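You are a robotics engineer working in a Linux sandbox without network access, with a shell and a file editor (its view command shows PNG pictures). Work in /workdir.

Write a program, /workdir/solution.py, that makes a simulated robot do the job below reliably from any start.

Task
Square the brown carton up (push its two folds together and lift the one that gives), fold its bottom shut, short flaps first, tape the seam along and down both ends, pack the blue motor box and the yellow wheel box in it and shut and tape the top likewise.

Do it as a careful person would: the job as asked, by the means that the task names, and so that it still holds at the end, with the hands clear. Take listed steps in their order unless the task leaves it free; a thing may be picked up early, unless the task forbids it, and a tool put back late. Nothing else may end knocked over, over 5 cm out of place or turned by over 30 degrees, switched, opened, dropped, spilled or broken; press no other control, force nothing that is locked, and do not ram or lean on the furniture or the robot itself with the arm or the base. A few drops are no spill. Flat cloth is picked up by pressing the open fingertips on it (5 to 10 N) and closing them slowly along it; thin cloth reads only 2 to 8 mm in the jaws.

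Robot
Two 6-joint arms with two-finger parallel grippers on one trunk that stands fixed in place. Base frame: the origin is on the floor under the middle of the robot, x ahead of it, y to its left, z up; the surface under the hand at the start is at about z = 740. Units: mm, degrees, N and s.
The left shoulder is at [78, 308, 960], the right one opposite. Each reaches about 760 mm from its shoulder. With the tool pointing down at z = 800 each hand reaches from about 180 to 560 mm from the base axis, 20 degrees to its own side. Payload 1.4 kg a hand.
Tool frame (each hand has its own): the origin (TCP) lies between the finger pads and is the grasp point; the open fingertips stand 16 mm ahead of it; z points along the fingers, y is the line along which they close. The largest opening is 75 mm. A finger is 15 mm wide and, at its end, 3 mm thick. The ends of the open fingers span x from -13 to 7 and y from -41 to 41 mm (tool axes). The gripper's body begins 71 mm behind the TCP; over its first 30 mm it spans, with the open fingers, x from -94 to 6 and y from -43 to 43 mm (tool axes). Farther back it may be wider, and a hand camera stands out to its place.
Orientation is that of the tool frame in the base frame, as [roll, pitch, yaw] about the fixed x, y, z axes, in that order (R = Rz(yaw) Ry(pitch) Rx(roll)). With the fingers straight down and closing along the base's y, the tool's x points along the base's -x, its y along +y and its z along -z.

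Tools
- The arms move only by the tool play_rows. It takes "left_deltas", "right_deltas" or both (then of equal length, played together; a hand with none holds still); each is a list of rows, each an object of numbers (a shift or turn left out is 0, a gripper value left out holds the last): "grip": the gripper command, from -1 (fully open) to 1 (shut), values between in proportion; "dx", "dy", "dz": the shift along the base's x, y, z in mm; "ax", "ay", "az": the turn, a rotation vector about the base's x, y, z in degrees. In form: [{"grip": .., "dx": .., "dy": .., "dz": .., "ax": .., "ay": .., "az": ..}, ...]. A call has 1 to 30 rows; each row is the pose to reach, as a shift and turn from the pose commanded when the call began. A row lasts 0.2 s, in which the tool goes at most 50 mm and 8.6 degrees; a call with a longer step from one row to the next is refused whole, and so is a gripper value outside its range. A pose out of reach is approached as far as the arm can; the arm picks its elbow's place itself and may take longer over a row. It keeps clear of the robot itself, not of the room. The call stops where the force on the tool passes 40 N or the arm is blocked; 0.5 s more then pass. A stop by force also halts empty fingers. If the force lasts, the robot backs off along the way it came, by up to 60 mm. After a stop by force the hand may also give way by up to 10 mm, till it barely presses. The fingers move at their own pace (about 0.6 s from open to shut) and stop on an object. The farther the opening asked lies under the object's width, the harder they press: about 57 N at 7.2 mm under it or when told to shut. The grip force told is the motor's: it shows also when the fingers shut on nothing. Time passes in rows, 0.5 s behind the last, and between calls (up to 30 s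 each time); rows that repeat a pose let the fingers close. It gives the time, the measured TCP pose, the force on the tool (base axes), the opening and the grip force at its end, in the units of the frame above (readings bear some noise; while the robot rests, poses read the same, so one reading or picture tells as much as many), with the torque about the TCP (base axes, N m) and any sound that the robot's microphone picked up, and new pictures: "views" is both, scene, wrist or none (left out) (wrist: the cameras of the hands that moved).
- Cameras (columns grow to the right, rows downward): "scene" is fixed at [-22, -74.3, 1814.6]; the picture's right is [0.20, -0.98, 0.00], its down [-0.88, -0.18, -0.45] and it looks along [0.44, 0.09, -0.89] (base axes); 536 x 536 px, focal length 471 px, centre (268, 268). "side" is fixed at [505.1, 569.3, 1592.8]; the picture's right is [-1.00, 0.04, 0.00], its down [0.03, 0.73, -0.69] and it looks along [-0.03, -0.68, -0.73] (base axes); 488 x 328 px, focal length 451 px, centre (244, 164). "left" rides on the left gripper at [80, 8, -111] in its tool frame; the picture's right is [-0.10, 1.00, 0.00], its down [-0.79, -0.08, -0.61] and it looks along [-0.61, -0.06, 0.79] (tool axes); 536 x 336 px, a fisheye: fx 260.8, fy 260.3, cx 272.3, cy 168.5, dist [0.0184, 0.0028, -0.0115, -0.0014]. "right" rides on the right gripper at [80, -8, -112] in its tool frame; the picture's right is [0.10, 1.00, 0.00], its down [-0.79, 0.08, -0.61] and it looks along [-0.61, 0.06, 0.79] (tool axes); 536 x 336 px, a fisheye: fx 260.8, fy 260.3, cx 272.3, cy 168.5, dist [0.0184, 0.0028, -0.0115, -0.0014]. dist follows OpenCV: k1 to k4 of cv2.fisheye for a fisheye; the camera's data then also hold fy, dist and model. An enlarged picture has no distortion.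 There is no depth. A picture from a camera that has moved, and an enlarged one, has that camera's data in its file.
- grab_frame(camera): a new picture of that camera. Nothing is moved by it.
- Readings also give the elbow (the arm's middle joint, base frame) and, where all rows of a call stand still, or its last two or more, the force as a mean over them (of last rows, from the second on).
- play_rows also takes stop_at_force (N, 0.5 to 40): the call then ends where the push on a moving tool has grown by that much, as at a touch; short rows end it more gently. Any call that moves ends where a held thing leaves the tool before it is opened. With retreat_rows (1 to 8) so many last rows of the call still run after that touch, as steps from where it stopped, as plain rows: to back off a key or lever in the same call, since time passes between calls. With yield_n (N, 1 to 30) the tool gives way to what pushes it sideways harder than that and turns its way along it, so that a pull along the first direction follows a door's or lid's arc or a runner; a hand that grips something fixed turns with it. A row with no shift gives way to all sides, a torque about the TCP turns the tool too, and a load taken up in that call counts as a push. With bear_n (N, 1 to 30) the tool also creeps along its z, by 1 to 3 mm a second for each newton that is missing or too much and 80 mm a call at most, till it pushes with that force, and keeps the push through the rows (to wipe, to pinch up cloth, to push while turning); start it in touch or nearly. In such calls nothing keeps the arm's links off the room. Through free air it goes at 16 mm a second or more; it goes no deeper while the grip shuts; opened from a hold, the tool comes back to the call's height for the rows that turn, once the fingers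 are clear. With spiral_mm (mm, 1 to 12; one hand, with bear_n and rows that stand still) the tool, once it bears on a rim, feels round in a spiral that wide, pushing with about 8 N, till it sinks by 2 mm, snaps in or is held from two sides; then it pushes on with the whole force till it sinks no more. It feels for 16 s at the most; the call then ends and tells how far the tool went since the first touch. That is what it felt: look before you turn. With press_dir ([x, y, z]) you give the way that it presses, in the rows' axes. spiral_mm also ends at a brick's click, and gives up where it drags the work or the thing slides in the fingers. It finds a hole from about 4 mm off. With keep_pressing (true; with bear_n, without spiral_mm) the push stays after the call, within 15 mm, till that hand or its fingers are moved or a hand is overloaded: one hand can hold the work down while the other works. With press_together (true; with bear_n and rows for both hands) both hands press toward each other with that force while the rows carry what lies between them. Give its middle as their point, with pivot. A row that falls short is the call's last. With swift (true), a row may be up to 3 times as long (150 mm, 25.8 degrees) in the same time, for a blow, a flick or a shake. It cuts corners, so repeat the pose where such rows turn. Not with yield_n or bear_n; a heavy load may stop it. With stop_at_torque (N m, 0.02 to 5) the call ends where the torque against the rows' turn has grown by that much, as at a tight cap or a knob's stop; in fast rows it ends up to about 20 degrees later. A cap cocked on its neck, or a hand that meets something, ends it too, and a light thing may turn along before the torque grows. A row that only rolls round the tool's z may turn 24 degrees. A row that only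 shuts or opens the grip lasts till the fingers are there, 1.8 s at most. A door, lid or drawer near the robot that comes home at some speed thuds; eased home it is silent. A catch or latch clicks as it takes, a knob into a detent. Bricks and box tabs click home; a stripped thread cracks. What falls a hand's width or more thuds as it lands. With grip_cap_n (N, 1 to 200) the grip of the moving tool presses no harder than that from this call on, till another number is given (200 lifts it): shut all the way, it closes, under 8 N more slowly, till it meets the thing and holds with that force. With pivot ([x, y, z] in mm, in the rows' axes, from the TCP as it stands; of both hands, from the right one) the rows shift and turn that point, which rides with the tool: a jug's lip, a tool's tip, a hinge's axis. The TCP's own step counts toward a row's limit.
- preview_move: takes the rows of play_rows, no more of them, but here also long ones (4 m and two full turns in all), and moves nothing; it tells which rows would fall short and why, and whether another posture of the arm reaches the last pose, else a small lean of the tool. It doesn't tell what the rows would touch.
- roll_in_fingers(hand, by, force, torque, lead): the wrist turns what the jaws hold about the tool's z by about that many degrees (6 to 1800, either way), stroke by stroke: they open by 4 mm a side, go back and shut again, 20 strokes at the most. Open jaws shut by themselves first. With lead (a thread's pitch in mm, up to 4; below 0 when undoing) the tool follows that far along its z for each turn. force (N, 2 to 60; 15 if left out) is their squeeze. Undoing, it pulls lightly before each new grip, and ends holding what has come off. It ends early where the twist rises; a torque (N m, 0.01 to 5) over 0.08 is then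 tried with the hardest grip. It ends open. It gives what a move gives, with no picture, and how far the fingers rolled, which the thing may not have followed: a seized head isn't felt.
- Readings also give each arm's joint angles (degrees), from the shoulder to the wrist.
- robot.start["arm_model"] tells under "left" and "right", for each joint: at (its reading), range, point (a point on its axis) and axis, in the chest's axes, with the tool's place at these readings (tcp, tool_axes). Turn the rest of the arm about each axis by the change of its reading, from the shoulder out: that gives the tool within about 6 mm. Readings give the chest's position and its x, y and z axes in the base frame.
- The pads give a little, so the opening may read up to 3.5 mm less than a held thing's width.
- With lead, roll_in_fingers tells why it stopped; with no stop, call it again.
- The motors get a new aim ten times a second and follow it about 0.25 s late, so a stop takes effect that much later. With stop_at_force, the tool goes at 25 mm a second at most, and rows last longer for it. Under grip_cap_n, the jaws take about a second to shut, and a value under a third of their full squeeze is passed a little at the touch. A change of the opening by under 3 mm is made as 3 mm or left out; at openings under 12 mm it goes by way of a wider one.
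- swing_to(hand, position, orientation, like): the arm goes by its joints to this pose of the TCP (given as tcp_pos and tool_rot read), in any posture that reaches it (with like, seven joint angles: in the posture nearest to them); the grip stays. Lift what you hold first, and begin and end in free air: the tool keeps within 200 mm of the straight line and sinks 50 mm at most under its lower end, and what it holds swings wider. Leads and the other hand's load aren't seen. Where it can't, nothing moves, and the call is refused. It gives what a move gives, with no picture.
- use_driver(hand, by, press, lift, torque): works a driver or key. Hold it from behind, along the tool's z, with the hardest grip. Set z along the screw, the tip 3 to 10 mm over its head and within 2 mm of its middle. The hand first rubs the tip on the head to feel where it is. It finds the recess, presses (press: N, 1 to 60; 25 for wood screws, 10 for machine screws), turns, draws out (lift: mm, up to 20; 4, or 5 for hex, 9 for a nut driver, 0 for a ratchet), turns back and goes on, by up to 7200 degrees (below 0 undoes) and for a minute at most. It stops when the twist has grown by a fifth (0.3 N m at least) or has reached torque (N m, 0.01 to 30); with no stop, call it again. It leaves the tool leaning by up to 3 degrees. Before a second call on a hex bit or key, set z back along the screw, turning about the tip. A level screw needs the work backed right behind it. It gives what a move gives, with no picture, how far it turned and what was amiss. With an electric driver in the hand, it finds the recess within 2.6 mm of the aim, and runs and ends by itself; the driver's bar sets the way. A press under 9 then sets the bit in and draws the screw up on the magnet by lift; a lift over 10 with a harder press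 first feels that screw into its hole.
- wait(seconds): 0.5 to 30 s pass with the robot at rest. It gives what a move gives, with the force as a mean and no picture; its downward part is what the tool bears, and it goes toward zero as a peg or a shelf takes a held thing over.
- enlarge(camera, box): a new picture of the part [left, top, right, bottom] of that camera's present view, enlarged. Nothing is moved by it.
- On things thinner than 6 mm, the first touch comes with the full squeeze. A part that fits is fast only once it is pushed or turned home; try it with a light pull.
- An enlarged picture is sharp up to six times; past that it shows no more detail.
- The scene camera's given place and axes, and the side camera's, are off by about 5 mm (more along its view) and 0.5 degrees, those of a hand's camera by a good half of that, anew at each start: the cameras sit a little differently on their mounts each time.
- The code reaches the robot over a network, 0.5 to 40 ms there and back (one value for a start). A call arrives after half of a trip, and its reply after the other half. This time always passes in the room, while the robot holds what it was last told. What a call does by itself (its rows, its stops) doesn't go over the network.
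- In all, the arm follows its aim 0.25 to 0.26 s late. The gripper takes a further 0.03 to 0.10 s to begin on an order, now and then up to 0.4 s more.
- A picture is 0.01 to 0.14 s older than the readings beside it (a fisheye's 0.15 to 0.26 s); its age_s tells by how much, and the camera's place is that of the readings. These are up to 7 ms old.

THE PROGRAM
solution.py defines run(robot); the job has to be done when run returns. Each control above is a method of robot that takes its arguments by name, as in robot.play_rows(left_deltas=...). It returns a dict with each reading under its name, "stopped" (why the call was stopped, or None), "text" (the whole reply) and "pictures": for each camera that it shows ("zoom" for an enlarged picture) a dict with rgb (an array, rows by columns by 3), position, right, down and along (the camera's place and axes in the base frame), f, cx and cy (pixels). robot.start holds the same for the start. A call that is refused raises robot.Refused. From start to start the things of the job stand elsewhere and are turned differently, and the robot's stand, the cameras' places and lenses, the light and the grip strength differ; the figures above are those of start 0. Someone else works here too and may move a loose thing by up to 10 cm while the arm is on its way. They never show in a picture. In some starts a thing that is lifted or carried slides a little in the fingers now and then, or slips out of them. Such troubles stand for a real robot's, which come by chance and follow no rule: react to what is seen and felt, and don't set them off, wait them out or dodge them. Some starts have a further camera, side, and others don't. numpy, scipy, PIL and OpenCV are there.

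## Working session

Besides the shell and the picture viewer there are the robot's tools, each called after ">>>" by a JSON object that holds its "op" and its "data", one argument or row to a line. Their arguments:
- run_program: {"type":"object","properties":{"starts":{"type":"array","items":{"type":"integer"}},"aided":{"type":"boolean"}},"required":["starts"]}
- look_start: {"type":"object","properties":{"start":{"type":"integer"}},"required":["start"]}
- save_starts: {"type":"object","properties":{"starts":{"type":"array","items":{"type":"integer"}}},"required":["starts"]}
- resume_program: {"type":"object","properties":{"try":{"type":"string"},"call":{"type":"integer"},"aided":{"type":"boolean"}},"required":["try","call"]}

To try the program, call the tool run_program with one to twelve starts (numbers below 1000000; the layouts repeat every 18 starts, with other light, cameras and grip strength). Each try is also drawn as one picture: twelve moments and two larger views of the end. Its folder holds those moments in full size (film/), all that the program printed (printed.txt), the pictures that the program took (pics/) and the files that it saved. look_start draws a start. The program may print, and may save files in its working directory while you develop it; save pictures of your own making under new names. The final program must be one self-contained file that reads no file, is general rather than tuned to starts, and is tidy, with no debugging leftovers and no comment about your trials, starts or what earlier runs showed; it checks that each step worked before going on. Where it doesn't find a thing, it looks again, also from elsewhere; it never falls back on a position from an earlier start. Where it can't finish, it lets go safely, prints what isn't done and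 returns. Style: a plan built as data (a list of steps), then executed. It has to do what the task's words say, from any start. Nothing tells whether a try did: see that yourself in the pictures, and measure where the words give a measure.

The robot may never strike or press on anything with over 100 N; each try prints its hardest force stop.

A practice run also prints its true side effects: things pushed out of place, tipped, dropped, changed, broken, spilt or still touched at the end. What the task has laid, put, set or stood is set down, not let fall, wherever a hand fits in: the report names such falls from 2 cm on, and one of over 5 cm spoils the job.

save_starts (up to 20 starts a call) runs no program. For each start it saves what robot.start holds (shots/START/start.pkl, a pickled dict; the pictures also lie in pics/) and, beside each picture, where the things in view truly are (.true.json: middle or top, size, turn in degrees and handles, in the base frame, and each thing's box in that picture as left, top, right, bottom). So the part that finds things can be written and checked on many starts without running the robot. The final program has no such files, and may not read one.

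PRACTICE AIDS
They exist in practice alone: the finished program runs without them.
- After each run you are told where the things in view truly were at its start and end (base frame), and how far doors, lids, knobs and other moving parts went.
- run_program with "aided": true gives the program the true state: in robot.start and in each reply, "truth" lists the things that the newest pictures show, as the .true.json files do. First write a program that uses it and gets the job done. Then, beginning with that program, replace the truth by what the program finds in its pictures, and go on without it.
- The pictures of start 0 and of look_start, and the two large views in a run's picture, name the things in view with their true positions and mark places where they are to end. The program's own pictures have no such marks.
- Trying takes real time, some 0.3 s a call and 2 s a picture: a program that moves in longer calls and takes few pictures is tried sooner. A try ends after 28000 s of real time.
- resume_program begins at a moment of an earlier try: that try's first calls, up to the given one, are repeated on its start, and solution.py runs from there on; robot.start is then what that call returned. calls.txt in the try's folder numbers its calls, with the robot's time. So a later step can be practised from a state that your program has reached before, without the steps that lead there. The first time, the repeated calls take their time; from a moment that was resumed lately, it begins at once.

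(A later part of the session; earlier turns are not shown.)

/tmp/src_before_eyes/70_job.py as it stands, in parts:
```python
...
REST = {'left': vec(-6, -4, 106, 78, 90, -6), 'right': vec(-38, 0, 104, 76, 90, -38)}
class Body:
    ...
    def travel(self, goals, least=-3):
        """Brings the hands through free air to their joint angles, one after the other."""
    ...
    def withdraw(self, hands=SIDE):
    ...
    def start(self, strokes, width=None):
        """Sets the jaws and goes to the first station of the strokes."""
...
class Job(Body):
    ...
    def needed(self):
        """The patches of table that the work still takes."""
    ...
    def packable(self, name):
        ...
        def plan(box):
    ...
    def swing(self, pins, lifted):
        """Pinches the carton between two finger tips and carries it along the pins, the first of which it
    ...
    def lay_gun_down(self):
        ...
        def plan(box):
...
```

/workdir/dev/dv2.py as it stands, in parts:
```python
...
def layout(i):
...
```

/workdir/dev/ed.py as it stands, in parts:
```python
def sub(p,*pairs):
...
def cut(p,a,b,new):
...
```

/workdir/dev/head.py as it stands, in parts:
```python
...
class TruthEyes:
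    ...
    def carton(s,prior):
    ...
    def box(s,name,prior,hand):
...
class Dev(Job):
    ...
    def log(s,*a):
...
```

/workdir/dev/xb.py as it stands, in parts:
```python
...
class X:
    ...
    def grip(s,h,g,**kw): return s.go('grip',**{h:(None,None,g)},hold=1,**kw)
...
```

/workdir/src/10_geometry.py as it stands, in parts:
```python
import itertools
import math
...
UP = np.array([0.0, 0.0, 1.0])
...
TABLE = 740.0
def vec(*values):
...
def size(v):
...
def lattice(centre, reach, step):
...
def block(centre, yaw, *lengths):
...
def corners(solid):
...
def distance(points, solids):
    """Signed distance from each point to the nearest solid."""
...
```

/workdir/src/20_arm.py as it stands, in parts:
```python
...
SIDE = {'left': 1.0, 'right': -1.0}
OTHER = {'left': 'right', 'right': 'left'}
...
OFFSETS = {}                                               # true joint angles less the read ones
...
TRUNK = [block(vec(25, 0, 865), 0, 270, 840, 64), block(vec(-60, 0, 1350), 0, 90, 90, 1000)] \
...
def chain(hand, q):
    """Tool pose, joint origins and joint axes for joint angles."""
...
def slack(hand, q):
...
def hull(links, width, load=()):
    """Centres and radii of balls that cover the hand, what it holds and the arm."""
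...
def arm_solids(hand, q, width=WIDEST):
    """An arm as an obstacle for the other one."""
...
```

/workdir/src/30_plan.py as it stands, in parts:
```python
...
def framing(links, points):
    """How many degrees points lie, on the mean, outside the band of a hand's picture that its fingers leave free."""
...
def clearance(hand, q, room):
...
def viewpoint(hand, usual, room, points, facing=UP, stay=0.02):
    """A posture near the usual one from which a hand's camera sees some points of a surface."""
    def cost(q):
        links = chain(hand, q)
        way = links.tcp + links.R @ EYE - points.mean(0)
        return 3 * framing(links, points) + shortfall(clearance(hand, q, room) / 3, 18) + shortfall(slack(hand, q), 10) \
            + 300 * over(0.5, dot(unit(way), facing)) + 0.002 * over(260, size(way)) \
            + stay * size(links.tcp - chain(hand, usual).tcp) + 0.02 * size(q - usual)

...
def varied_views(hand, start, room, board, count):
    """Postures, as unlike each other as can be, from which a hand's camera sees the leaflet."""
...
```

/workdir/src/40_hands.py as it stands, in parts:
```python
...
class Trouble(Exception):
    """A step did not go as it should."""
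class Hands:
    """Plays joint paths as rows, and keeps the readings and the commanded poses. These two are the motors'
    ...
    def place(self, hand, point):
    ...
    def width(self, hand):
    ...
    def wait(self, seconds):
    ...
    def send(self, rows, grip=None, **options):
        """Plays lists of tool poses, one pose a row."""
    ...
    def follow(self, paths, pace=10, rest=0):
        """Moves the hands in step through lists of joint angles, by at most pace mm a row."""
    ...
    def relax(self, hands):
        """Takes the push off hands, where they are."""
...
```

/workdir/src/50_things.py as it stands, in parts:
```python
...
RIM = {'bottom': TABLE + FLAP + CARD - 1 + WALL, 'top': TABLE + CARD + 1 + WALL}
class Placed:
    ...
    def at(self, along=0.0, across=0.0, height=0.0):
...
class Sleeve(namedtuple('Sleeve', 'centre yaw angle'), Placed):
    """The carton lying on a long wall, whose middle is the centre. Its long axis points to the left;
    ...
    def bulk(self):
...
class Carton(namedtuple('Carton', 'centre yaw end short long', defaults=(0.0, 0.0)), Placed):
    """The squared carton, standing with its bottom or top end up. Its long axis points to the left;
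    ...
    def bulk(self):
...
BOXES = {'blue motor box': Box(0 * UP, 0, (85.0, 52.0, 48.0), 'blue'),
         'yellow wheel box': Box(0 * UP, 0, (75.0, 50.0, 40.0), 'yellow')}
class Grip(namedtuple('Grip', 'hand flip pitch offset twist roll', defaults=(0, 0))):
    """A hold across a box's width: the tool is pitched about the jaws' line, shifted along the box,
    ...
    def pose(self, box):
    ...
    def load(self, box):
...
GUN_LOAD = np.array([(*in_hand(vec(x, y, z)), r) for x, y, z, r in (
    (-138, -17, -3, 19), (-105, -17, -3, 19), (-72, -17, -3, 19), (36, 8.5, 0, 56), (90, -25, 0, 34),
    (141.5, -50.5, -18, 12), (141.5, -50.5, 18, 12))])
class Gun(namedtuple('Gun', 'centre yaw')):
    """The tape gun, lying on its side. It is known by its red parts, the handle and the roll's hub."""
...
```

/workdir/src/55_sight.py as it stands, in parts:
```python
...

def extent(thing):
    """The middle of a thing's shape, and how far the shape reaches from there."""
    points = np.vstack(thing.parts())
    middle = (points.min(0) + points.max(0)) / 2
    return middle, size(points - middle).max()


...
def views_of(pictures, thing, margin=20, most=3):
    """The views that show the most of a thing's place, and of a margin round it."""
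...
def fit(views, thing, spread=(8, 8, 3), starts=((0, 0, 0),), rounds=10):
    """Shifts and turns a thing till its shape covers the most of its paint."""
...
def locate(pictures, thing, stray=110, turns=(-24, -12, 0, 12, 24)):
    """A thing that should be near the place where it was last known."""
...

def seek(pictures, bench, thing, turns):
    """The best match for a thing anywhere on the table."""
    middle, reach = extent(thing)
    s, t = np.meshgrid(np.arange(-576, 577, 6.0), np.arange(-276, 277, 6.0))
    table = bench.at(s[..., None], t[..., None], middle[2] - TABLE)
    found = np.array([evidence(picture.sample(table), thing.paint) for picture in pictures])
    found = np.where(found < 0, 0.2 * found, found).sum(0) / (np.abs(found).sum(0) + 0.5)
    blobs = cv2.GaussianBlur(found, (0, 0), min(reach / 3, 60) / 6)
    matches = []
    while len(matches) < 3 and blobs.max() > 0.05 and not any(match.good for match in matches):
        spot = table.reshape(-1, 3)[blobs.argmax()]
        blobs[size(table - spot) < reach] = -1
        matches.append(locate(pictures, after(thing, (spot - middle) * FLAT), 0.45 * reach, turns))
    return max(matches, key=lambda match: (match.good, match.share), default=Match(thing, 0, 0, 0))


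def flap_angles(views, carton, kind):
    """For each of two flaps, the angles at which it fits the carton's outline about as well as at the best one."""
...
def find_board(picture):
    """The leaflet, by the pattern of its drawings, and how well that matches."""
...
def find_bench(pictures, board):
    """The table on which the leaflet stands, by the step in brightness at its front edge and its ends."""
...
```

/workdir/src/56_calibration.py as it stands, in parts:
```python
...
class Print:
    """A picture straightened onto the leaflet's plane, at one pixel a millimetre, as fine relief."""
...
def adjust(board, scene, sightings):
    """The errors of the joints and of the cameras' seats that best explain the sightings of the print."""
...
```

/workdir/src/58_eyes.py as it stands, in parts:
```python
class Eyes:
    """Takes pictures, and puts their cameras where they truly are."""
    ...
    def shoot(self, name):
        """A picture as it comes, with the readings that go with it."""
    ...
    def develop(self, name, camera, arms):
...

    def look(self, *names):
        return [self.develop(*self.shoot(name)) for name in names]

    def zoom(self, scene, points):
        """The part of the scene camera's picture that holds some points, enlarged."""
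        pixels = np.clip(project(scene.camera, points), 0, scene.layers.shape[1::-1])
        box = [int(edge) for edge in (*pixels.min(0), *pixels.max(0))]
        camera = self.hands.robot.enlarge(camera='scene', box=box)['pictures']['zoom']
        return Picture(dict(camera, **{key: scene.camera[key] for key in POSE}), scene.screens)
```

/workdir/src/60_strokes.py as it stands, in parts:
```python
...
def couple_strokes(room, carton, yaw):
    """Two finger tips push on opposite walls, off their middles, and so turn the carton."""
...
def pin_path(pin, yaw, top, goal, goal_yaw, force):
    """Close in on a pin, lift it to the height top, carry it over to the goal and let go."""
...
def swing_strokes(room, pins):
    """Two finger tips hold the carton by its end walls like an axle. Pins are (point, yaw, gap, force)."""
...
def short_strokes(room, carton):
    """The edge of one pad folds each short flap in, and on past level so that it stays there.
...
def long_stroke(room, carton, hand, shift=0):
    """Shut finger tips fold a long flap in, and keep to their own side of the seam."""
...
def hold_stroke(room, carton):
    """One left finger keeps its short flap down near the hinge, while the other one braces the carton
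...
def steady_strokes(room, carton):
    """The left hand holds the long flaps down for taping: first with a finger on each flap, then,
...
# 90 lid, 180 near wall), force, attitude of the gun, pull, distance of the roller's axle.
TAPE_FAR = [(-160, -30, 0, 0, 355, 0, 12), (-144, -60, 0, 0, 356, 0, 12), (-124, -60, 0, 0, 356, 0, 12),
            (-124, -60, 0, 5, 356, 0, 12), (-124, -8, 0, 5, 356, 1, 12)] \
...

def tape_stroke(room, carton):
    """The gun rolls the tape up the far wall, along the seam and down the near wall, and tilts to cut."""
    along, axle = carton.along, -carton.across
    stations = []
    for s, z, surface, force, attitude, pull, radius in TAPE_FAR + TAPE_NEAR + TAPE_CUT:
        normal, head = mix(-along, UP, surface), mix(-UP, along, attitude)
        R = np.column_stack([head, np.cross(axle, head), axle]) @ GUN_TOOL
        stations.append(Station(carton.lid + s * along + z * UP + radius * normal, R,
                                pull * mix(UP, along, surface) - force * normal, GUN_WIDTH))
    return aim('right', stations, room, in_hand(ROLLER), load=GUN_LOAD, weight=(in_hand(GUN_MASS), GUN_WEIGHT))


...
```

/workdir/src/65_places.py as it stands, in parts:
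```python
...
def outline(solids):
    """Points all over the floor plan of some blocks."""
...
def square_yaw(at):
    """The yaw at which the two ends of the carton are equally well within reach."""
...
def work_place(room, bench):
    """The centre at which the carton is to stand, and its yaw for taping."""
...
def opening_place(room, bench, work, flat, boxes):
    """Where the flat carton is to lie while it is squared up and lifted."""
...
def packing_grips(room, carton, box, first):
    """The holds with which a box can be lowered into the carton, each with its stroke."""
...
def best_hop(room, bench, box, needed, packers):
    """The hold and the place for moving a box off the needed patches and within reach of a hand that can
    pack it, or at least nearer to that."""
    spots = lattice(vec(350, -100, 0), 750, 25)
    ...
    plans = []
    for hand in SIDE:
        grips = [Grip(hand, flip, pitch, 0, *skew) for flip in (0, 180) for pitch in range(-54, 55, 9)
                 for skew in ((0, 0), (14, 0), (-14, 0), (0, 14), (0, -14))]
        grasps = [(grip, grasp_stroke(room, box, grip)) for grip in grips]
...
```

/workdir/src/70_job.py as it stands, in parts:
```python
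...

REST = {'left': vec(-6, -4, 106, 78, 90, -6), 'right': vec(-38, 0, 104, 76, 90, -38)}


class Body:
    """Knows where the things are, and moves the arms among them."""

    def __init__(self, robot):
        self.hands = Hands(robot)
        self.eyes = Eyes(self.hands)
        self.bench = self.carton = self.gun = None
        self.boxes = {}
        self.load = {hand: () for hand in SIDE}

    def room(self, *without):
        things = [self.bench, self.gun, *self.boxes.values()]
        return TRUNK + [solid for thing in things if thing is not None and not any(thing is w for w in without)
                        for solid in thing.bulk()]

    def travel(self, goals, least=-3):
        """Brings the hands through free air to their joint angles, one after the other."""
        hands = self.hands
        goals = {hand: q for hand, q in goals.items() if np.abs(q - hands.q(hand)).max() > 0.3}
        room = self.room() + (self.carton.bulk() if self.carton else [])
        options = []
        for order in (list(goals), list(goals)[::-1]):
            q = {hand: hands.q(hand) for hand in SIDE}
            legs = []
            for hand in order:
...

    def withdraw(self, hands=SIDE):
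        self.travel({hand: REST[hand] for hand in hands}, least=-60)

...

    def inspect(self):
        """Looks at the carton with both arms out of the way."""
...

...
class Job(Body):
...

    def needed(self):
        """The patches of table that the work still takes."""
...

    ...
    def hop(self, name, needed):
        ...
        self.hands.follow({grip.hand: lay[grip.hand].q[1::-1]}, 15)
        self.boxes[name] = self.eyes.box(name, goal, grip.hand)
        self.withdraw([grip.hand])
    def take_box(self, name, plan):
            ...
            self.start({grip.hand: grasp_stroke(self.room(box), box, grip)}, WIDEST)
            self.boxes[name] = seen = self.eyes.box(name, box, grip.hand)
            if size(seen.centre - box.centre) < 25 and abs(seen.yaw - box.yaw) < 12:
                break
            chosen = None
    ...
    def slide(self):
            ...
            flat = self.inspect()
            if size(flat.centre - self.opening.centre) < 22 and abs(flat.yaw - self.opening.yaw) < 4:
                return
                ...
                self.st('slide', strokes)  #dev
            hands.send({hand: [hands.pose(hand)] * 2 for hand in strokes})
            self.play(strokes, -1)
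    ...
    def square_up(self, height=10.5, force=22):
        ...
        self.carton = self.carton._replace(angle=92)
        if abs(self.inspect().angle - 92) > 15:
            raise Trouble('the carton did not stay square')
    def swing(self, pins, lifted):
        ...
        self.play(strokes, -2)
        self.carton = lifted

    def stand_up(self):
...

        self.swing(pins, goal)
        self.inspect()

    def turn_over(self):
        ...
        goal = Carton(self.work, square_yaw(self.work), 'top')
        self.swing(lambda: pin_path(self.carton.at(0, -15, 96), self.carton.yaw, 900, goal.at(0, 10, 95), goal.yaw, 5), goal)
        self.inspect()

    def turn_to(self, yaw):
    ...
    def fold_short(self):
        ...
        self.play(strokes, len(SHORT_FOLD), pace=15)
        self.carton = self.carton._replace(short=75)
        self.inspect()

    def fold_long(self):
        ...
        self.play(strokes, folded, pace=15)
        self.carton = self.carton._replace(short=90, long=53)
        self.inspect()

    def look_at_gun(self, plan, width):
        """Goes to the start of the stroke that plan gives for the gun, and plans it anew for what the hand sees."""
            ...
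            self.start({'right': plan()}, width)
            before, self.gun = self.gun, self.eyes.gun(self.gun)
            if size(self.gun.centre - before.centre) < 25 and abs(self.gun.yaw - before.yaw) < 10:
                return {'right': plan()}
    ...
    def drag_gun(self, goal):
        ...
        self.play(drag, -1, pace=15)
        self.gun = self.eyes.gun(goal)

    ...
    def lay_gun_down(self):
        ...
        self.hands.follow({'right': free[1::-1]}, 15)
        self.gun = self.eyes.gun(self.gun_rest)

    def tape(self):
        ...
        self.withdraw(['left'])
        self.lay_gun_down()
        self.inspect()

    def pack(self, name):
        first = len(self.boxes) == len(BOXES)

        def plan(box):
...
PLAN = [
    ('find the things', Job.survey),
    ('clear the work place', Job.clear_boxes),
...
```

```bash
cd /workdir; python3 - <<'E'
exec(open('dev/ed.py').read())
cut('src/70_job.py',"REST = {","    def travel",'''REST = {'left': vec(-6, -4, 106, 78, 90, -6), 'right': vec(-38, 0, 104, 76, 90, -38)}


class Body:
    """Knows where the things are, and moves the arms among them."""

    def __init__(self, robot):
        self.hands = Hands(robot)
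        self.eyes = Eyes(self.hands)
        self.bench = self.carton = self.gun = None
        self.boxes = {}
        self.load = {hand: () for hand in SIDE}
        self.rest = dict(REST)
        self.unsure = []

    def room(self, *without):
        things = [self.bench, self.gun, *self.boxes.values()]
        return TRUNK + self.unsure + [solid for thing in things for solid in (thing.bulk() if thing else ())
                                      if not any(thing is other for other in without)]

    def around(self, hand):
        """All that a hand has to keep clear of on its way."""
        other = OTHER[hand]
        return self.room() + (self.carton.bulk() if self.carton else []) \\
            + arm_solids(other, self.hands.q(other), self.hands.width(other))

''')
sub('src/70_job.py',"self.travel({hand: REST[hand] for hand in hands}, least=-60)","self.travel({hand: self.rest[hand] for hand in hands}, least=-60)")
cut('src/70_job.py',"    def inspect(self):","    def needed(self)",'''    def look(self, *names):
        self.hands.wait(0.5)
        return self.eyes.look(*names)

    def peep(self, hand, points, facing=UP):
        """A picture of some points, taken by a hand from a posture that suits."""
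        self.travel({hand: viewpoint(hand, self.rest[hand], self.around(hand), points, facing)})
        return self.look(hand)

    def find(self, name, thing, pictures):
        """Finds a thing anywhere on the table: in the given pictures, or else in new ones, patch by patch."""
        turns = range(-80, 81, 16) if thing.paint == 'card' else range(0, 360 if thing.paint == 'red' else 180, 20)
        patches = [('right', -400), ('left', 400), ('right', -130), ('left', 130), None]
        for patch in patches:
            match = seek(pictures, self.bench, thing._replace(yaw=self.bench.yaw), turns)
            self.said('seek ' + name, match)  #dev
            if match.good:
                return match.thing
            if patch:
                hand, along = patch
                if not len(self.load[hand]):
                    pictures = pictures + self.peep(hand, outline([block(self.bench.at(along), self.bench.yaw, 300, 450, 0)]))
                    self.withdraw([hand])
        raise Trouble(f'the {name} is nowhere to be seen')

    def spot(self, name, thing, hand):
        """Looks for a small thing under a hand, and all over the table if it is not there."""
        pictures = self.look(hand, 'scene')
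        turns = range(-40, 41, 20) if thing.paint == 'red' else range(-90, 90, 30)
        match = locate(pictures[:1], thing, turns=turns)
        self.said(name, match)  #dev
        return match.thing if match.good else self.find(name, thing, pictures)

    def inspect(self, *others):
        """Looks at the carton from three sides. It is taken to be as last known, or as one of the others."""
        self.withdraw()
        self.pictures = self.look('scene', *SIDE)
        match = choose(self.pictures, [self.carton, *others])
        self.said('carton', match)  #dev
        if not match.good:
            raise Trouble('the carton does not look as it should')
        self.carton = match.thing
        return self.carton

    def approach(self, plan, width):
        """Goes to the start of the strokes that plan gives, and makes sure that the carton is still there."""
        for _ in range(4):
            known = self.carton
            strokes = plan()
            self.start(strokes, width)
            self.said('still', locate(self.look('scene', *SIDE), known), quiet=True)  #dev
            if same_place(locate(self.look('scene', *SIDE), known).thing, known):
                return strokes
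            if same_place(self.inspect(), known):
                self.start(strokes, width)
                return strokes
        raise Trouble('the carton does not stay where it is')


class Job(Body):
    # ---- getting ready

    def find_table(self):
        """Raises the arms, one after the other, till the scene camera sees the leaflet on the table."""
        hands = self.hands
        for hand in ('right', 'left'):
            q = hands.q(hand)
            raised = vec(q[0], -15, 95, 78, 90, q[5])
            aside = vec(-38, -15, 95, 78, 90, -38) if hand == 'right' else raised
            hands.follow({hand: [*np.linspace(q, raised, 4)[1:], *np.linspace(raised, aside, 5)[1:]]}, 35, rest=2)
            scene, left, right = self.look('scene', *SIDE)
            board, likeness = find_board(scene)
            if likeness > 0.2:
                self.bench = find_bench([(scene, 1), (left, 0.5), (right, 0.5)], board)
                self.unsure = [block(self.bench.at(), self.bench.yaw, 1300, 700, 130)]
                return
        raise Trouble('the table with the leaflet is nowhere to be seen')

    def calibrate(self):
        """Shows the leaflet to both hands from many sides, and works out the errors of joints and cameras."""
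        hands, eyes = self.hands, self.eyes
        for count in (9, 10, 11):
            self.withdraw(['left'])
            self.travel({'right': vec(-38, -15, 95, 78, 90, -38)}, least=-60)
            shots = [eyes.shoot('scene')]
            scene = eyes.develop(*shots[0])
            board = find_board(scene)[0]
            self.bench = self.bench._replace(board=board)
            zoom = eyes.zoom(scene, board.spot(vec(-215, 215, -215, 215), vec(-5, -5, 310, 310)))
            master = Print(zoom, board, (np.abs(Print.RIGHT) < 205) & (np.abs(Print.HEIGHT - 150) < 145))
            sightings = []
            for hand in SIDE:
                for q in varied_views(hand, hands.q(hand), self.around(hand), board, count):
                    with contextlib.suppress(Trouble):
                        self.travel({hand: q}, least=15)
                        hands.wait(1)
                        shots.append(eyes.shoot(hand))
                        pixels = master.follow(Print(eyes.develop(*shots[-1]), board))
                        if pixels:
                            sightings.append(Sighting(hand, shots[-1][2][hand][0], shots[-1][1], *pixels))
                self.withdraw([hand])
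            self.log('sightings', [sum(s.hand == hand for s in sightings) for hand in SIDE])  #dev
            if min(sum(sighting.hand == hand for sighting in sightings) for hand in SIDE) >= 6:
                found = adjust(board, zoom.camera, sightings)
                self.log('miss %.2f' % found.miss, *(np.round(v, 1).tolist() for v in (found.scene, *found.offsets.values())))  #dev
                if found.miss < 0.9:
                    OFFSETS.update(found.offsets)
                    eyes.askew, eyes.seats = found.scene, found.seats
                    self.pictures = [eyes.develop(*shot) for shot in shots]
                    return
        raise Trouble("the hands' pictures of the leaflet do not agree")

    def survey(self):
        """Finds the things, and settles where the work is to be done."""
        board = find_board(self.pictures[0])[0]
        self.bench = find_bench([(picture, 0.2 if k else 1) for k, picture in enumerate(self.pictures)], board)
        self.withdraw()
        pictures = self.look('scene', *SIDE) + self.pictures[1:]
        self.carton = self.find('carton', Sleeve(0 * UP, 0, 2), pictures)
        self.boxes = {name: self.find(name, box, pictures) for name, box in BOXES.items()}
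        self.gun = self.gun_home = self.find('tape gun', Gun(0 * UP, 0), pictures)
        self.unsure = []
        room = TRUNK + self.bench.bulk()
        self.work, self.tape_yaw = work_place(room, self.bench)
        upright = Carton(self.work, square_yaw(self.work), 'top')
        standing = upright._replace(end='bottom').bulk()
        busy = [block(self.work + UP * TABLE, yaw, 520, 400, 700) for yaw in (45, 135)]
        self.rest = {hand: viewpoint(hand, REST[hand], room + busy, corners(standing[0]), stay=0.06) for hand in SIDE}
        self.packings = {name: packing_grips(room, upright, box, k == 0) for k, (name, box) in enumerate(self.boxes.items())}
        staying = [box for name, box in self.boxes.items() if self.packable(name)]
        self.opening = opening_place(self.room(*self.boxes.values()), self.bench, self.work, self.carton, staying)
        self.log('W', self.work[:2], round(self.tape_yaw), 'O', self.opening.centre[:2], round(self.opening.yaw))  #dev

''')
sub('src/70_job.py',"self.eyes.box(name, goal, grip.hand)","self.spot(name, goal, grip.hand)","self.eyes.box(name, box, grip.hand)","self.spot(name, box, grip.hand)",
"if size(seen.centre - box.centre) < 25 and abs(seen.yaw - box.yaw) < 12:\n                break","if same_place(seen, box, 25, 12):\n                break",
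"before, self.gun = self.gun, self.eyes.gun(self.gun)\n            if size(self.gun.centre - before.centre) < 25 and abs(self.gun.yaw - before.yaw) < 10:","before, self.gun = self.gun, self.spot('tape gun', self.gun, 'right')\n            if same_place(self.gun, before, 25, 10):",
"self.eyes.gun(goal)","self.spot('tape gun', goal, 'right')","self.eyes.gun(self.gun_rest)","self.spot('tape gun', self.gun_rest, 'right')",
"if size(flat.centre - self.opening.centre) < 22 and abs(flat.yaw - self.opening.yaw) < 4:","if same_place(flat, self.opening, 22, 4):",
"hands.send({hand: [hands.pose(hand)] * 2 for hand in strokes})","hands.relax(strokes)",
"if abs(self.inspect().angle - 92) > 15:","if abs(self.inspect(*(self.carton._replace(angle=angle) for angle in (2, 20, 45, 70, 82, 102))).angle - 92) > 15:",
"        self.carton = lifted\n","        before, self.carton = self.carton, lifted\n        if self.inspect(before)[2:] != lifted[2:]:\n            raise Trouble('the carton did not swing round')\n",
"        self.swing(pins, goal)\n        self.inspect()\n","        self.swing(pins, goal)\n","goal.yaw, 5), goal)\n        self.inspect()\n","goal.yaw, 5), goal)\n",
"    ('find the things', Job.survey),","    ('find the table', Job.find_table),\n    ('calibrate the arms and cameras', Job.calibrate),\n    ('find the things', Job.survey),",
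"        self.carton = self.carton._replace(short=75)\n        self.inspect()\n","        self.carton = self.carton._replace(short=80)\n        self.inspect()\n        self.log('short', flap_angles(views_of(self.pictures, self.carton, 60), self.carton, 'short').tolist())  #dev\n",
"long=53)\n        self.inspect()\n","long=53)\n        self.inspect()\n        self.log('long', flap_angles(views_of(self.pictures, self.carton, 60), self.carton, 'long').tolist())  #dev\n",
"        self.lay_gun_down()\n        self.inspect()\n","        self.lay_gun_down()\n        self.inspect(self.carton._replace(long=53))\n        self.log('long', flap_angles(views_of(self.pictures, self.carton, 60), self.carton, 'long').tolist(), hands.heard)  #dev\n        hands.heard = ''\n        self.peep('right', outline([block(self.carton.lid - 124 * self.carton.along - 30 * UP, self.carton.yaw, 1, 100, 0)]), -self.carton.along); self.withdraw()  #dev\n",
)
sub('src/10_geometry.py','import itertools','import contextlib\nimport itertools')
sub('src/55_sight.py',"def seek(pictures",'''def choose(pictures, things):
    """That one of some things which the pictures show near its place."""
    best = things[0]
    if len(things) > 1:
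        views = views_of(pictures, best, 110)
        best = max((fit(views, thing, (20, 20, 8), lattice(0 * UP, 80, 40), rounds=8) for thing in things),
                   key=lambda match: match.score).thing
    return locate(pictures, best)


def seek(pictures''',"def extent(thing)",'''def same_place(a, b, shift=8, angle=3):
    return size(a.centre - b.centre) < shift and abs(a.yaw - b.yaw) < angle


def extent(thing)''')
sub('src/65_places.py',"""        grips = [Grip(hand, flip, pitch, 0, *skew) for flip in (0, 180) for pitch in range(-54, 55, 9)
""","""        grips = [Grip(hand, flip, pitch, offset, *skew) for flip in (0, 180) for pitch in range(-63, 64, 9)
                 for offset in ((0,) if abs(pitch) < 50 else (0, -20, 20))
""")
cut('src/60_strokes.py',"TAPE_FAR = [","def tape_stroke",'''TAPE_FAR = [(-160, -30, 0, 0, 358, 0, 12), (-144, -60, 0, 0, 360, 0, 12), (-124, -60, 0, 0, 360, 0, 12),
            (-124, -60, 0, 4.5, 361, 0, 12), (-124, -8, 0, 4.5, 359, 1, 12)] \\
    + [(-116, -8, k, 5 + k / 45, 358 - k / 11, 1, 20) for k in range(15, 91, 15)] \\
    + [(-70, 0, 90, 7, 346, 1, 12), (-25, 0, 90, 7, 343, 1, 12)]
TAPE_NEAR = [(40, 0, 90, 7, 328, 1, 12), (105, 0, 90, 7, 312, 1, 12), (116, 0, 90, 4, 309, 1, 12),
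             (138, 0, 90, 4, 306, 1, 12), (124, -16, 180, 0, 305, 1, 12), (124, -16, 180, 4.5, 304, 1, 12),
             (124, -62, 180, 4.5, 303, 1, 12)]
TAPE_CUT = [(124, -62, 180, 5, 322, 0, 12), (124, -62, 180, 5, 336, 0, 12), (124, -62, 180, 0, 336, 0, 12),
            (150, -50, 180, 0, 332, 0, 12), (160, 20, 180, 0, 330, 0, 12)]


''')
E
cat > /tmp/a.py <<'E'
exec(open('dev/dv2.py').read())
for i in (0,1,2,3,4,6,7,10,14,16):
    bench,sl,gun,boxes=layout(i); room=TRUNK+bench.bulk(); w,y=work_place(room,bench)
    S=[tape_stroke(room,Carton(w,y,e)) for e in RIM]; up=Carton(w,square_yaw(w),'bottom')
    busy=[block(w+UP*TABLE,yaw,520,400,700) for yaw in (45,135)]
    R={h:viewpoint(h,REST[h],room+busy,corners(up.bulk()[0]),stay=0.06) for h in SIDE}
    print(i,w[:2],round(y),[(round(s.margin),round(s.cost)) for s in S],*[(R[h].round(),chain(h,R[h]).tcp.round(),framing(chain(h,R[h][None]),corners(up.bulk()[0])),round(clearance(h,R[h][None],room+busy)[0])) for h in SIDE])
print(S[1].q)
E
time python3 /tmp/a.py | sed 's/array//g'
```

```text
0 [465. -55.] 136 [(37, 12), (13, 14)] (([-21.,  -8., 109.,  78.,  56.,  -2.]), ([ 275.,  284., 1020.]), ([1.9]), 59) (([-39.,  -6., 103.,  78.,  55., -21.]), ([ 282., -375., 1027.]), ([2.4]), 57)
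1 [ 495. -115.] 133 [(37, 14), (25, 14)] (([-21.,  -1., 112.,  78.,  39.,  12.]), ([ 292.,  245., 1030.]), ([1.2]), 68) (([-44.,  -5., 103.,  78.,  56., -17.]), ([ 276., -395., 1026.]), ([2.3]), 56)
2 [465. -10.] 140 [(39, 12), (5, 15)] (([-27., -10., 108.,  77.,  56.,  -8.]), ([ 278.,  312., 1028.]), ([2.1]), 55) (([-30., -15., 106.,  78.,  57., -16.]), ([ 271., -330., 1045.]), ([2.]), 63)
3 [450. -40.] 129 [(30, 11), (10, 15)] (([-25., -13., 110.,  78.,  56.,  -8.]), ([ 267.,  299., 1029.]), ([2.]), 55) (([-41., -20.,  96.,  78.,  54., -51.]), ([ 279., -399., 1106.]), ([2.3]), 59)
4 [435. -70.] 117 [(21, 12), (-8, 47)] (([ -5., -21., 100.,  78.,  67.,  -3.]), ([ 268.,  255., 1086.]), ([1.8]), 53) (([-43., -21., 100.,  78.,  52., -53.]), ([ 272., -395., 1094.]), ([2.6]), 58)
6 [ 510. -130.] 133 [(33, 14), (23, 14)] (([-20.,  -6., 112.,  77.,  35.,  16.]), ([ 290.,  233., 1054.]), ([0.9]), 68) (([-44.,  -3., 100.,  78.,  55., -23.]), ([ 285., -405., 1031.]), ([2.1]), 59)
7 [465. -10.] 140 [(39, 12), (5, 15)] (([-22., -15., 109.,  78.,  57.,  -3.]), ([ 265.,  288., 1040.]), ([2.1]), 54) (([-30., -15., 106.,  78.,  57., -16.]), ([ 271., -330., 1045.]), ([2.]), 63)
10 [465. -10.] 140 [(39, 12), (5, 15)] (([-27., -10., 108.,  77.,  56.,  -8.]), ([ 278.,  312., 1028.]), ([2.1]), 55) (([-30., -15., 106.,  78.,  57., -16.]), ([ 271., -330., 1045.]), ([2.]), 63)
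14 [465. -10.] 140 [(39, 12), (5, 15)] (([-57.,  -5., 143.,  77.,  15.,  59.]), ([ 280.,  328., 1030.]), ([1.6]), 54) (([-30., -15., 106.,  78.,  57., -16.]), ([ 271., -330., 1045.]), ([2.]), 63)
16 [ 480. -100.] 133 [(39, 13), (25, 14)] (([-51., -12., 138.,  76.,  15.,  77.]), ([ 295.,  318., 1057.]), ([0.8]), 64) (([-46.,  -6., 107.,  77.,  54., -21.]), ([ 266., -389., 1014.]), ([2.2]), 58)
[[ -5.5  27.4  94.1 -13.3  43.3 -18.7]
 [ -4.9  29.   99.3 -20.   43.3 -16.6]
 [ -3.1  26.2 103.9 -22.5  45.  -15.6]
 [ -3.1  27.  103.5 -18.7  40.9  -9.3]
 [ -2.2  21.1  98.7  -9.5  42.  -10.5]
 [ -1.   19.2 100.7  -8.5  43.2 -11.3]
 [ -0.2  17.8 101.9  -7.5  44.6 -12.3]
 [  0.7  16.4 103.4  -7.1  46.4 -13.7]
 [  1.7  14.8 105.1  -7.1  48.6 -15.6]
 [  2.8  13.3 107.   -7.8  51.2 -17.9]
 [  3.9  11.7 109.   -9.2  54.2 -20.6]
 [ 12.    4.  118.7 -12.9  62.7 -20.8]
 [ 21.   -1.6 125.3 -15.1  71.9 -20.7]
 [ 45.2  -5.1 134.2 -23.2  98.5 -27.6]
 [ 68.2   6.3 133.1 -35.9 124.  -37.3]
 [ 71.5   9.4 131.5 -39.6 128.3 -42. ]
 [ 76.1  13.9 128.6 -41.2 133.3 -44. ]
 [ 76.2  19.  130.7 -49.7 134.9 -48.7]
 [ 76.1  20.  130.9 -49.  138.5 -53.6]
 [ 76.5  30.  132.4 -60.6 139.  -54.6]
 [ 66.5  12.8 137.4 -47.3 126.5 -38.7]
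 [ 56.2   4.3 139.1 -41.3 113.2 -27.4]
 [ 56.7   4.2 138.9 -42.3 109.4 -21.3]
 [ 64.4   5.8 135.3 -39.5 117.9 -23.3]
 [ 67.5  -0.8 124.6 -22.1 121.4 -24.5]]
real	0m12.472s
user	0m12.578s
sys	0m0.048s
```

```bash
cd /workdir; sed -i 's/+ 0.02 \* size(q - usual)/+ 0.06 * size(q - usual)/' src/30_plan.py; cat > /tmp/a.py <<'E'
exec(open('dev/dv2.py').read())
for i in (2,4):
    bench,sl,gun,boxes=layout(i); room=TRUNK+bench.bulk(); w,y=work_place(room,bench)
    s=tape_stroke(room,Carton(w,y,'top')); c,r=hull(chain('right',s.q),22,GUN_LOAD)
    for k in (0,1,3,17,18,19,20,22):
        D=np.array([distance(c[k],[x])-r for x in room]); a,b=np.unravel_index(D.argmin(),D.shape); print(i,k,'solid',a,'ball',b,len(r),c[k,b],round(D.min()),'table',round((c[k,:,2]-r).min()-740),'slack',round(slack('right',s.q[k])))
E
time python3 /tmp/a.py | sed 's/array//g'
```

```text
2 0 solid 3 ball 49 59 [ 158.2 -289.  1097.4] 57 table 82 slack 47
2 1 solid 3 ball 49 59 [ 161.8 -287.4 1095.2] 57 table 51 slack 47
2 3 solid 3 ball 49 59 [ 157.1 -284.7 1097.7] 57 table 46 slack 44
2 17 solid 0 ball 41 59 [208.5  30.5 937.8] 44 table 89 slack 43
2 18 solid 0 ball 41 59 [209.8  18.3 942.7] 49 table 99 slack 40
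2 19 solid 0 ball 29 59 [178.7 143.8 914.7] 12 table 52 slack 34
2 20 solid 3 ball 49 59 [  81.9 -226.8 1108. ] 60 table 57 slack 44
2 22 solid 3 ball 49 59 [  83.5 -249.7 1114.4] 64 table 51 slack 47
4 0 solid 4 ball 47 59 [ 550.3 -215.8  836.4] -6 table 82 slack 49
4 1 solid 4 ball 47 59 [ 543.  -201.   805.6] -16 table 51 slack 44
4 3 solid 4 ball 45 59 [ 520.6 -220.   899.3] 7 table 48 slack 42
4 17 solid 0 ball 41 59 [211.   63.4 937.4] 46 table 87 slack 25
4 18 solid 0 ball 41 59 [209.9  50.8 943.2] 49 table 100 slack 21
4 19 solid 0 ball 58 59 [152.3 163.1 956.2] 23 table 54 slack 21
4 20 solid 0 ball 41 59 [229.5  12.2 920.2] 54 table 54 slack 30
4 22 solid 3 ball 49 59 [  87.  -235.4 1110.3] 61 table 45 slack 43
real	0m2.880s
user	0m3.012s
sys	0m0.020s
```

```bash
cd /workdir; cat > /tmp/a.py <<'E'
exec(open('dev/dv2.py').read())
def allm(room,w,y):
    sq=square_yaw(w); b=Carton(w,sq,'bottom'); t=Carton(w,sq,'top'); M={}
    m=lambda S:round(min(s.margin for s in S.values()))
    M['clear']=round(distance(w+UP*(TABLE+2),room[4:])-153)
    M['tape']=[round(tape_stroke(room,Carton(w,y,e)).margin) for e in RIM]
    M['steady']=[round(s.margin) for e in RIM for s in steady_strokes(room,Carton(w,y,e))]
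    M['short']=[m(short_strokes(room,c)) for c in (b,t)]
    M['long']=[m({h:long_stroke(room,b._replace(yaw=y),h) for h in SIDE}),round(hold_stroke(room,t._replace(yaw=y)).margin),round(long_stroke(room,t._replace(yaw=y),'right',80).margin),round(long_stroke(room,t._replace(yaw=y),'left',60).margin)]
    M['couple']=[m(couple_strokes(room,c,y)) for c in (b._replace(short=90),t._replace(short=80))]
    M['flip']=m(swing_strokes(room,pin_path(b.at(0,-15,96),sq,900,b.at(0,10,95),sq,5)))
    return M
if __name__=='__main__':
  for i in range(18):
    bench,sl,gun,boxes=layout(i); room=TRUNK+bench.bulk(); w,y=work_place(room,bench)
    print(i,bench.board.centre[:2],round(bench.yaw),w[:2],round(y),*[f'{k} {v}' for k,v in allm(room,w,y).items()])
E
cp /tmp/a.py dev/allm.py; time python3 /tmp/a.py
```

```text
0 [ 597.7 -307.8] 48 [465. -55.] 136 clear 110 tape [37, 13] steady [61, 29, 53, 29] short [1, 2] long [9, 57, 12, 12] couple [10, 10] flip 11
1 [ 600.1 -394.1] 45 [ 495. -115.] 133 clear 114 tape [37, 25] steady [50, 24, 45, 30] short [0, 2] long [6, 49, 12, 11] couple [9, 8] flip 9
2 [ 476.3 -370.9] 44 [465. -10.] 140 clear 111 tape [39, 5] steady [55, 29, 50, 29] short [2, 2] long [9, 54, 12, 9] couple [10, 9] flip 10
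3 [568.1  -2.4] 92 [450. -40.] 129 clear -38 tape [30, 10] steady [58, 26, 52, 26] short [2, 2] long [6, 53, 11, 9] couple [11, 9] flip 11
4 [499.1 -93.4] 92 [435. -70.] 117 clear -94 tape [21, -8] steady [62, 24, 54, 24] short [1, 2] long [-9, 49, 12, 5] couple [12, -3] flip 10
5 [ 518.1 -377.1] 45 [465. -55.] 136 clear 108 tape [37, 13] steady [61, 29, 53, 29] short [1, 2] long [9, 57, 12, 12] couple [10, 10] flip 11
6 [ 589.1 -447.1] 45 [ 510. -130.] 133 clear 123 tape [33, 23] steady [42, 19, 43, 23] short [-1, 2] long [5, 47, 12, 10] couple [8, 7] flip 9
7 [644.1  -7.2] 92 [465. -10.] 140 clear 21 tape [39, 5] steady [55, 29, 50, 29] short [2, 2] long [9, 54, 12, 12] couple [10, 10] flip 11
8 [ 483.1 -412.1] 45 [465. -55.] 136 clear 109 tape [37, 13] steady [61, 29, 53, 29] short [1, 2] long [9, 57, 12, 8] couple [10, 10] flip 9
9 [633.   0.] 90 [465. -10.] 140 clear 10 tape [39, 5] steady [55, 29, 50, 29] short [2, 2] long [9, 54, 12, 12] couple [10, 9] flip 11
10 [ 412.1 -341.1] 45 [465. -10.] 140 clear 48 tape [39, 5] steady [55, 29, 50, 29] short [2, 2] long [8, 54, 12, 7] couple [9, 6] flip 7
11 [ 430.1 -315.1] 45 [465.   5.] 141 clear 48 tape [40, 3] steady [53, 29, 48, 29] short [2, 2] long [9, 54, 12, 8] couple [9, 6] flip 8
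12 [ 412.1 -341.1] 45 [465. -10.] 140 clear 48 tape [39, 5] steady [55, 29, 50, 29] short [2, 2] long [8, 54, 12, 7] couple [9, 6] flip 7
13 [601.  55.] 90 [450. -10.] 132 clear -7 tape [31, 12] steady [54, 26, 48, 26] short [2, 2] long [6, 52, 12, 9] couple [11, 11] flip 11
14 [ 377.1 -377.1] 45 [465. -10.] 140 clear 68 tape [39, 5] steady [55, 25, 50, 29] short [1, 2] long [-2, 54, 12, 3] couple [10, 8] flip 5
15 [ 553.1 -341.1] 45 [465. -55.] 136 clear 107 tape [37, 13] steady [61, 29, 53, 29] short [1, 2] long [9, 57, 12, 12] couple [10, 10] flip 11
16 [ 589.1 -377.1] 45 [ 480. -100.] 133 clear 115 tape [39, 25] steady [55, 30, 47, 30] short [0, 2] long [8, 52, 11, 11] couple [9, 9] flip 10
17 [609.  20.] 90 [450. -25.] 137 clear 1 tape [36, -1] steady [55, 29, 49, 29] short [2, 2] long [8, 54, 12, 12] couple [11, 10] flip 11
real	1m25.509s
user	1m25.022s
sys	0m0.539s
```

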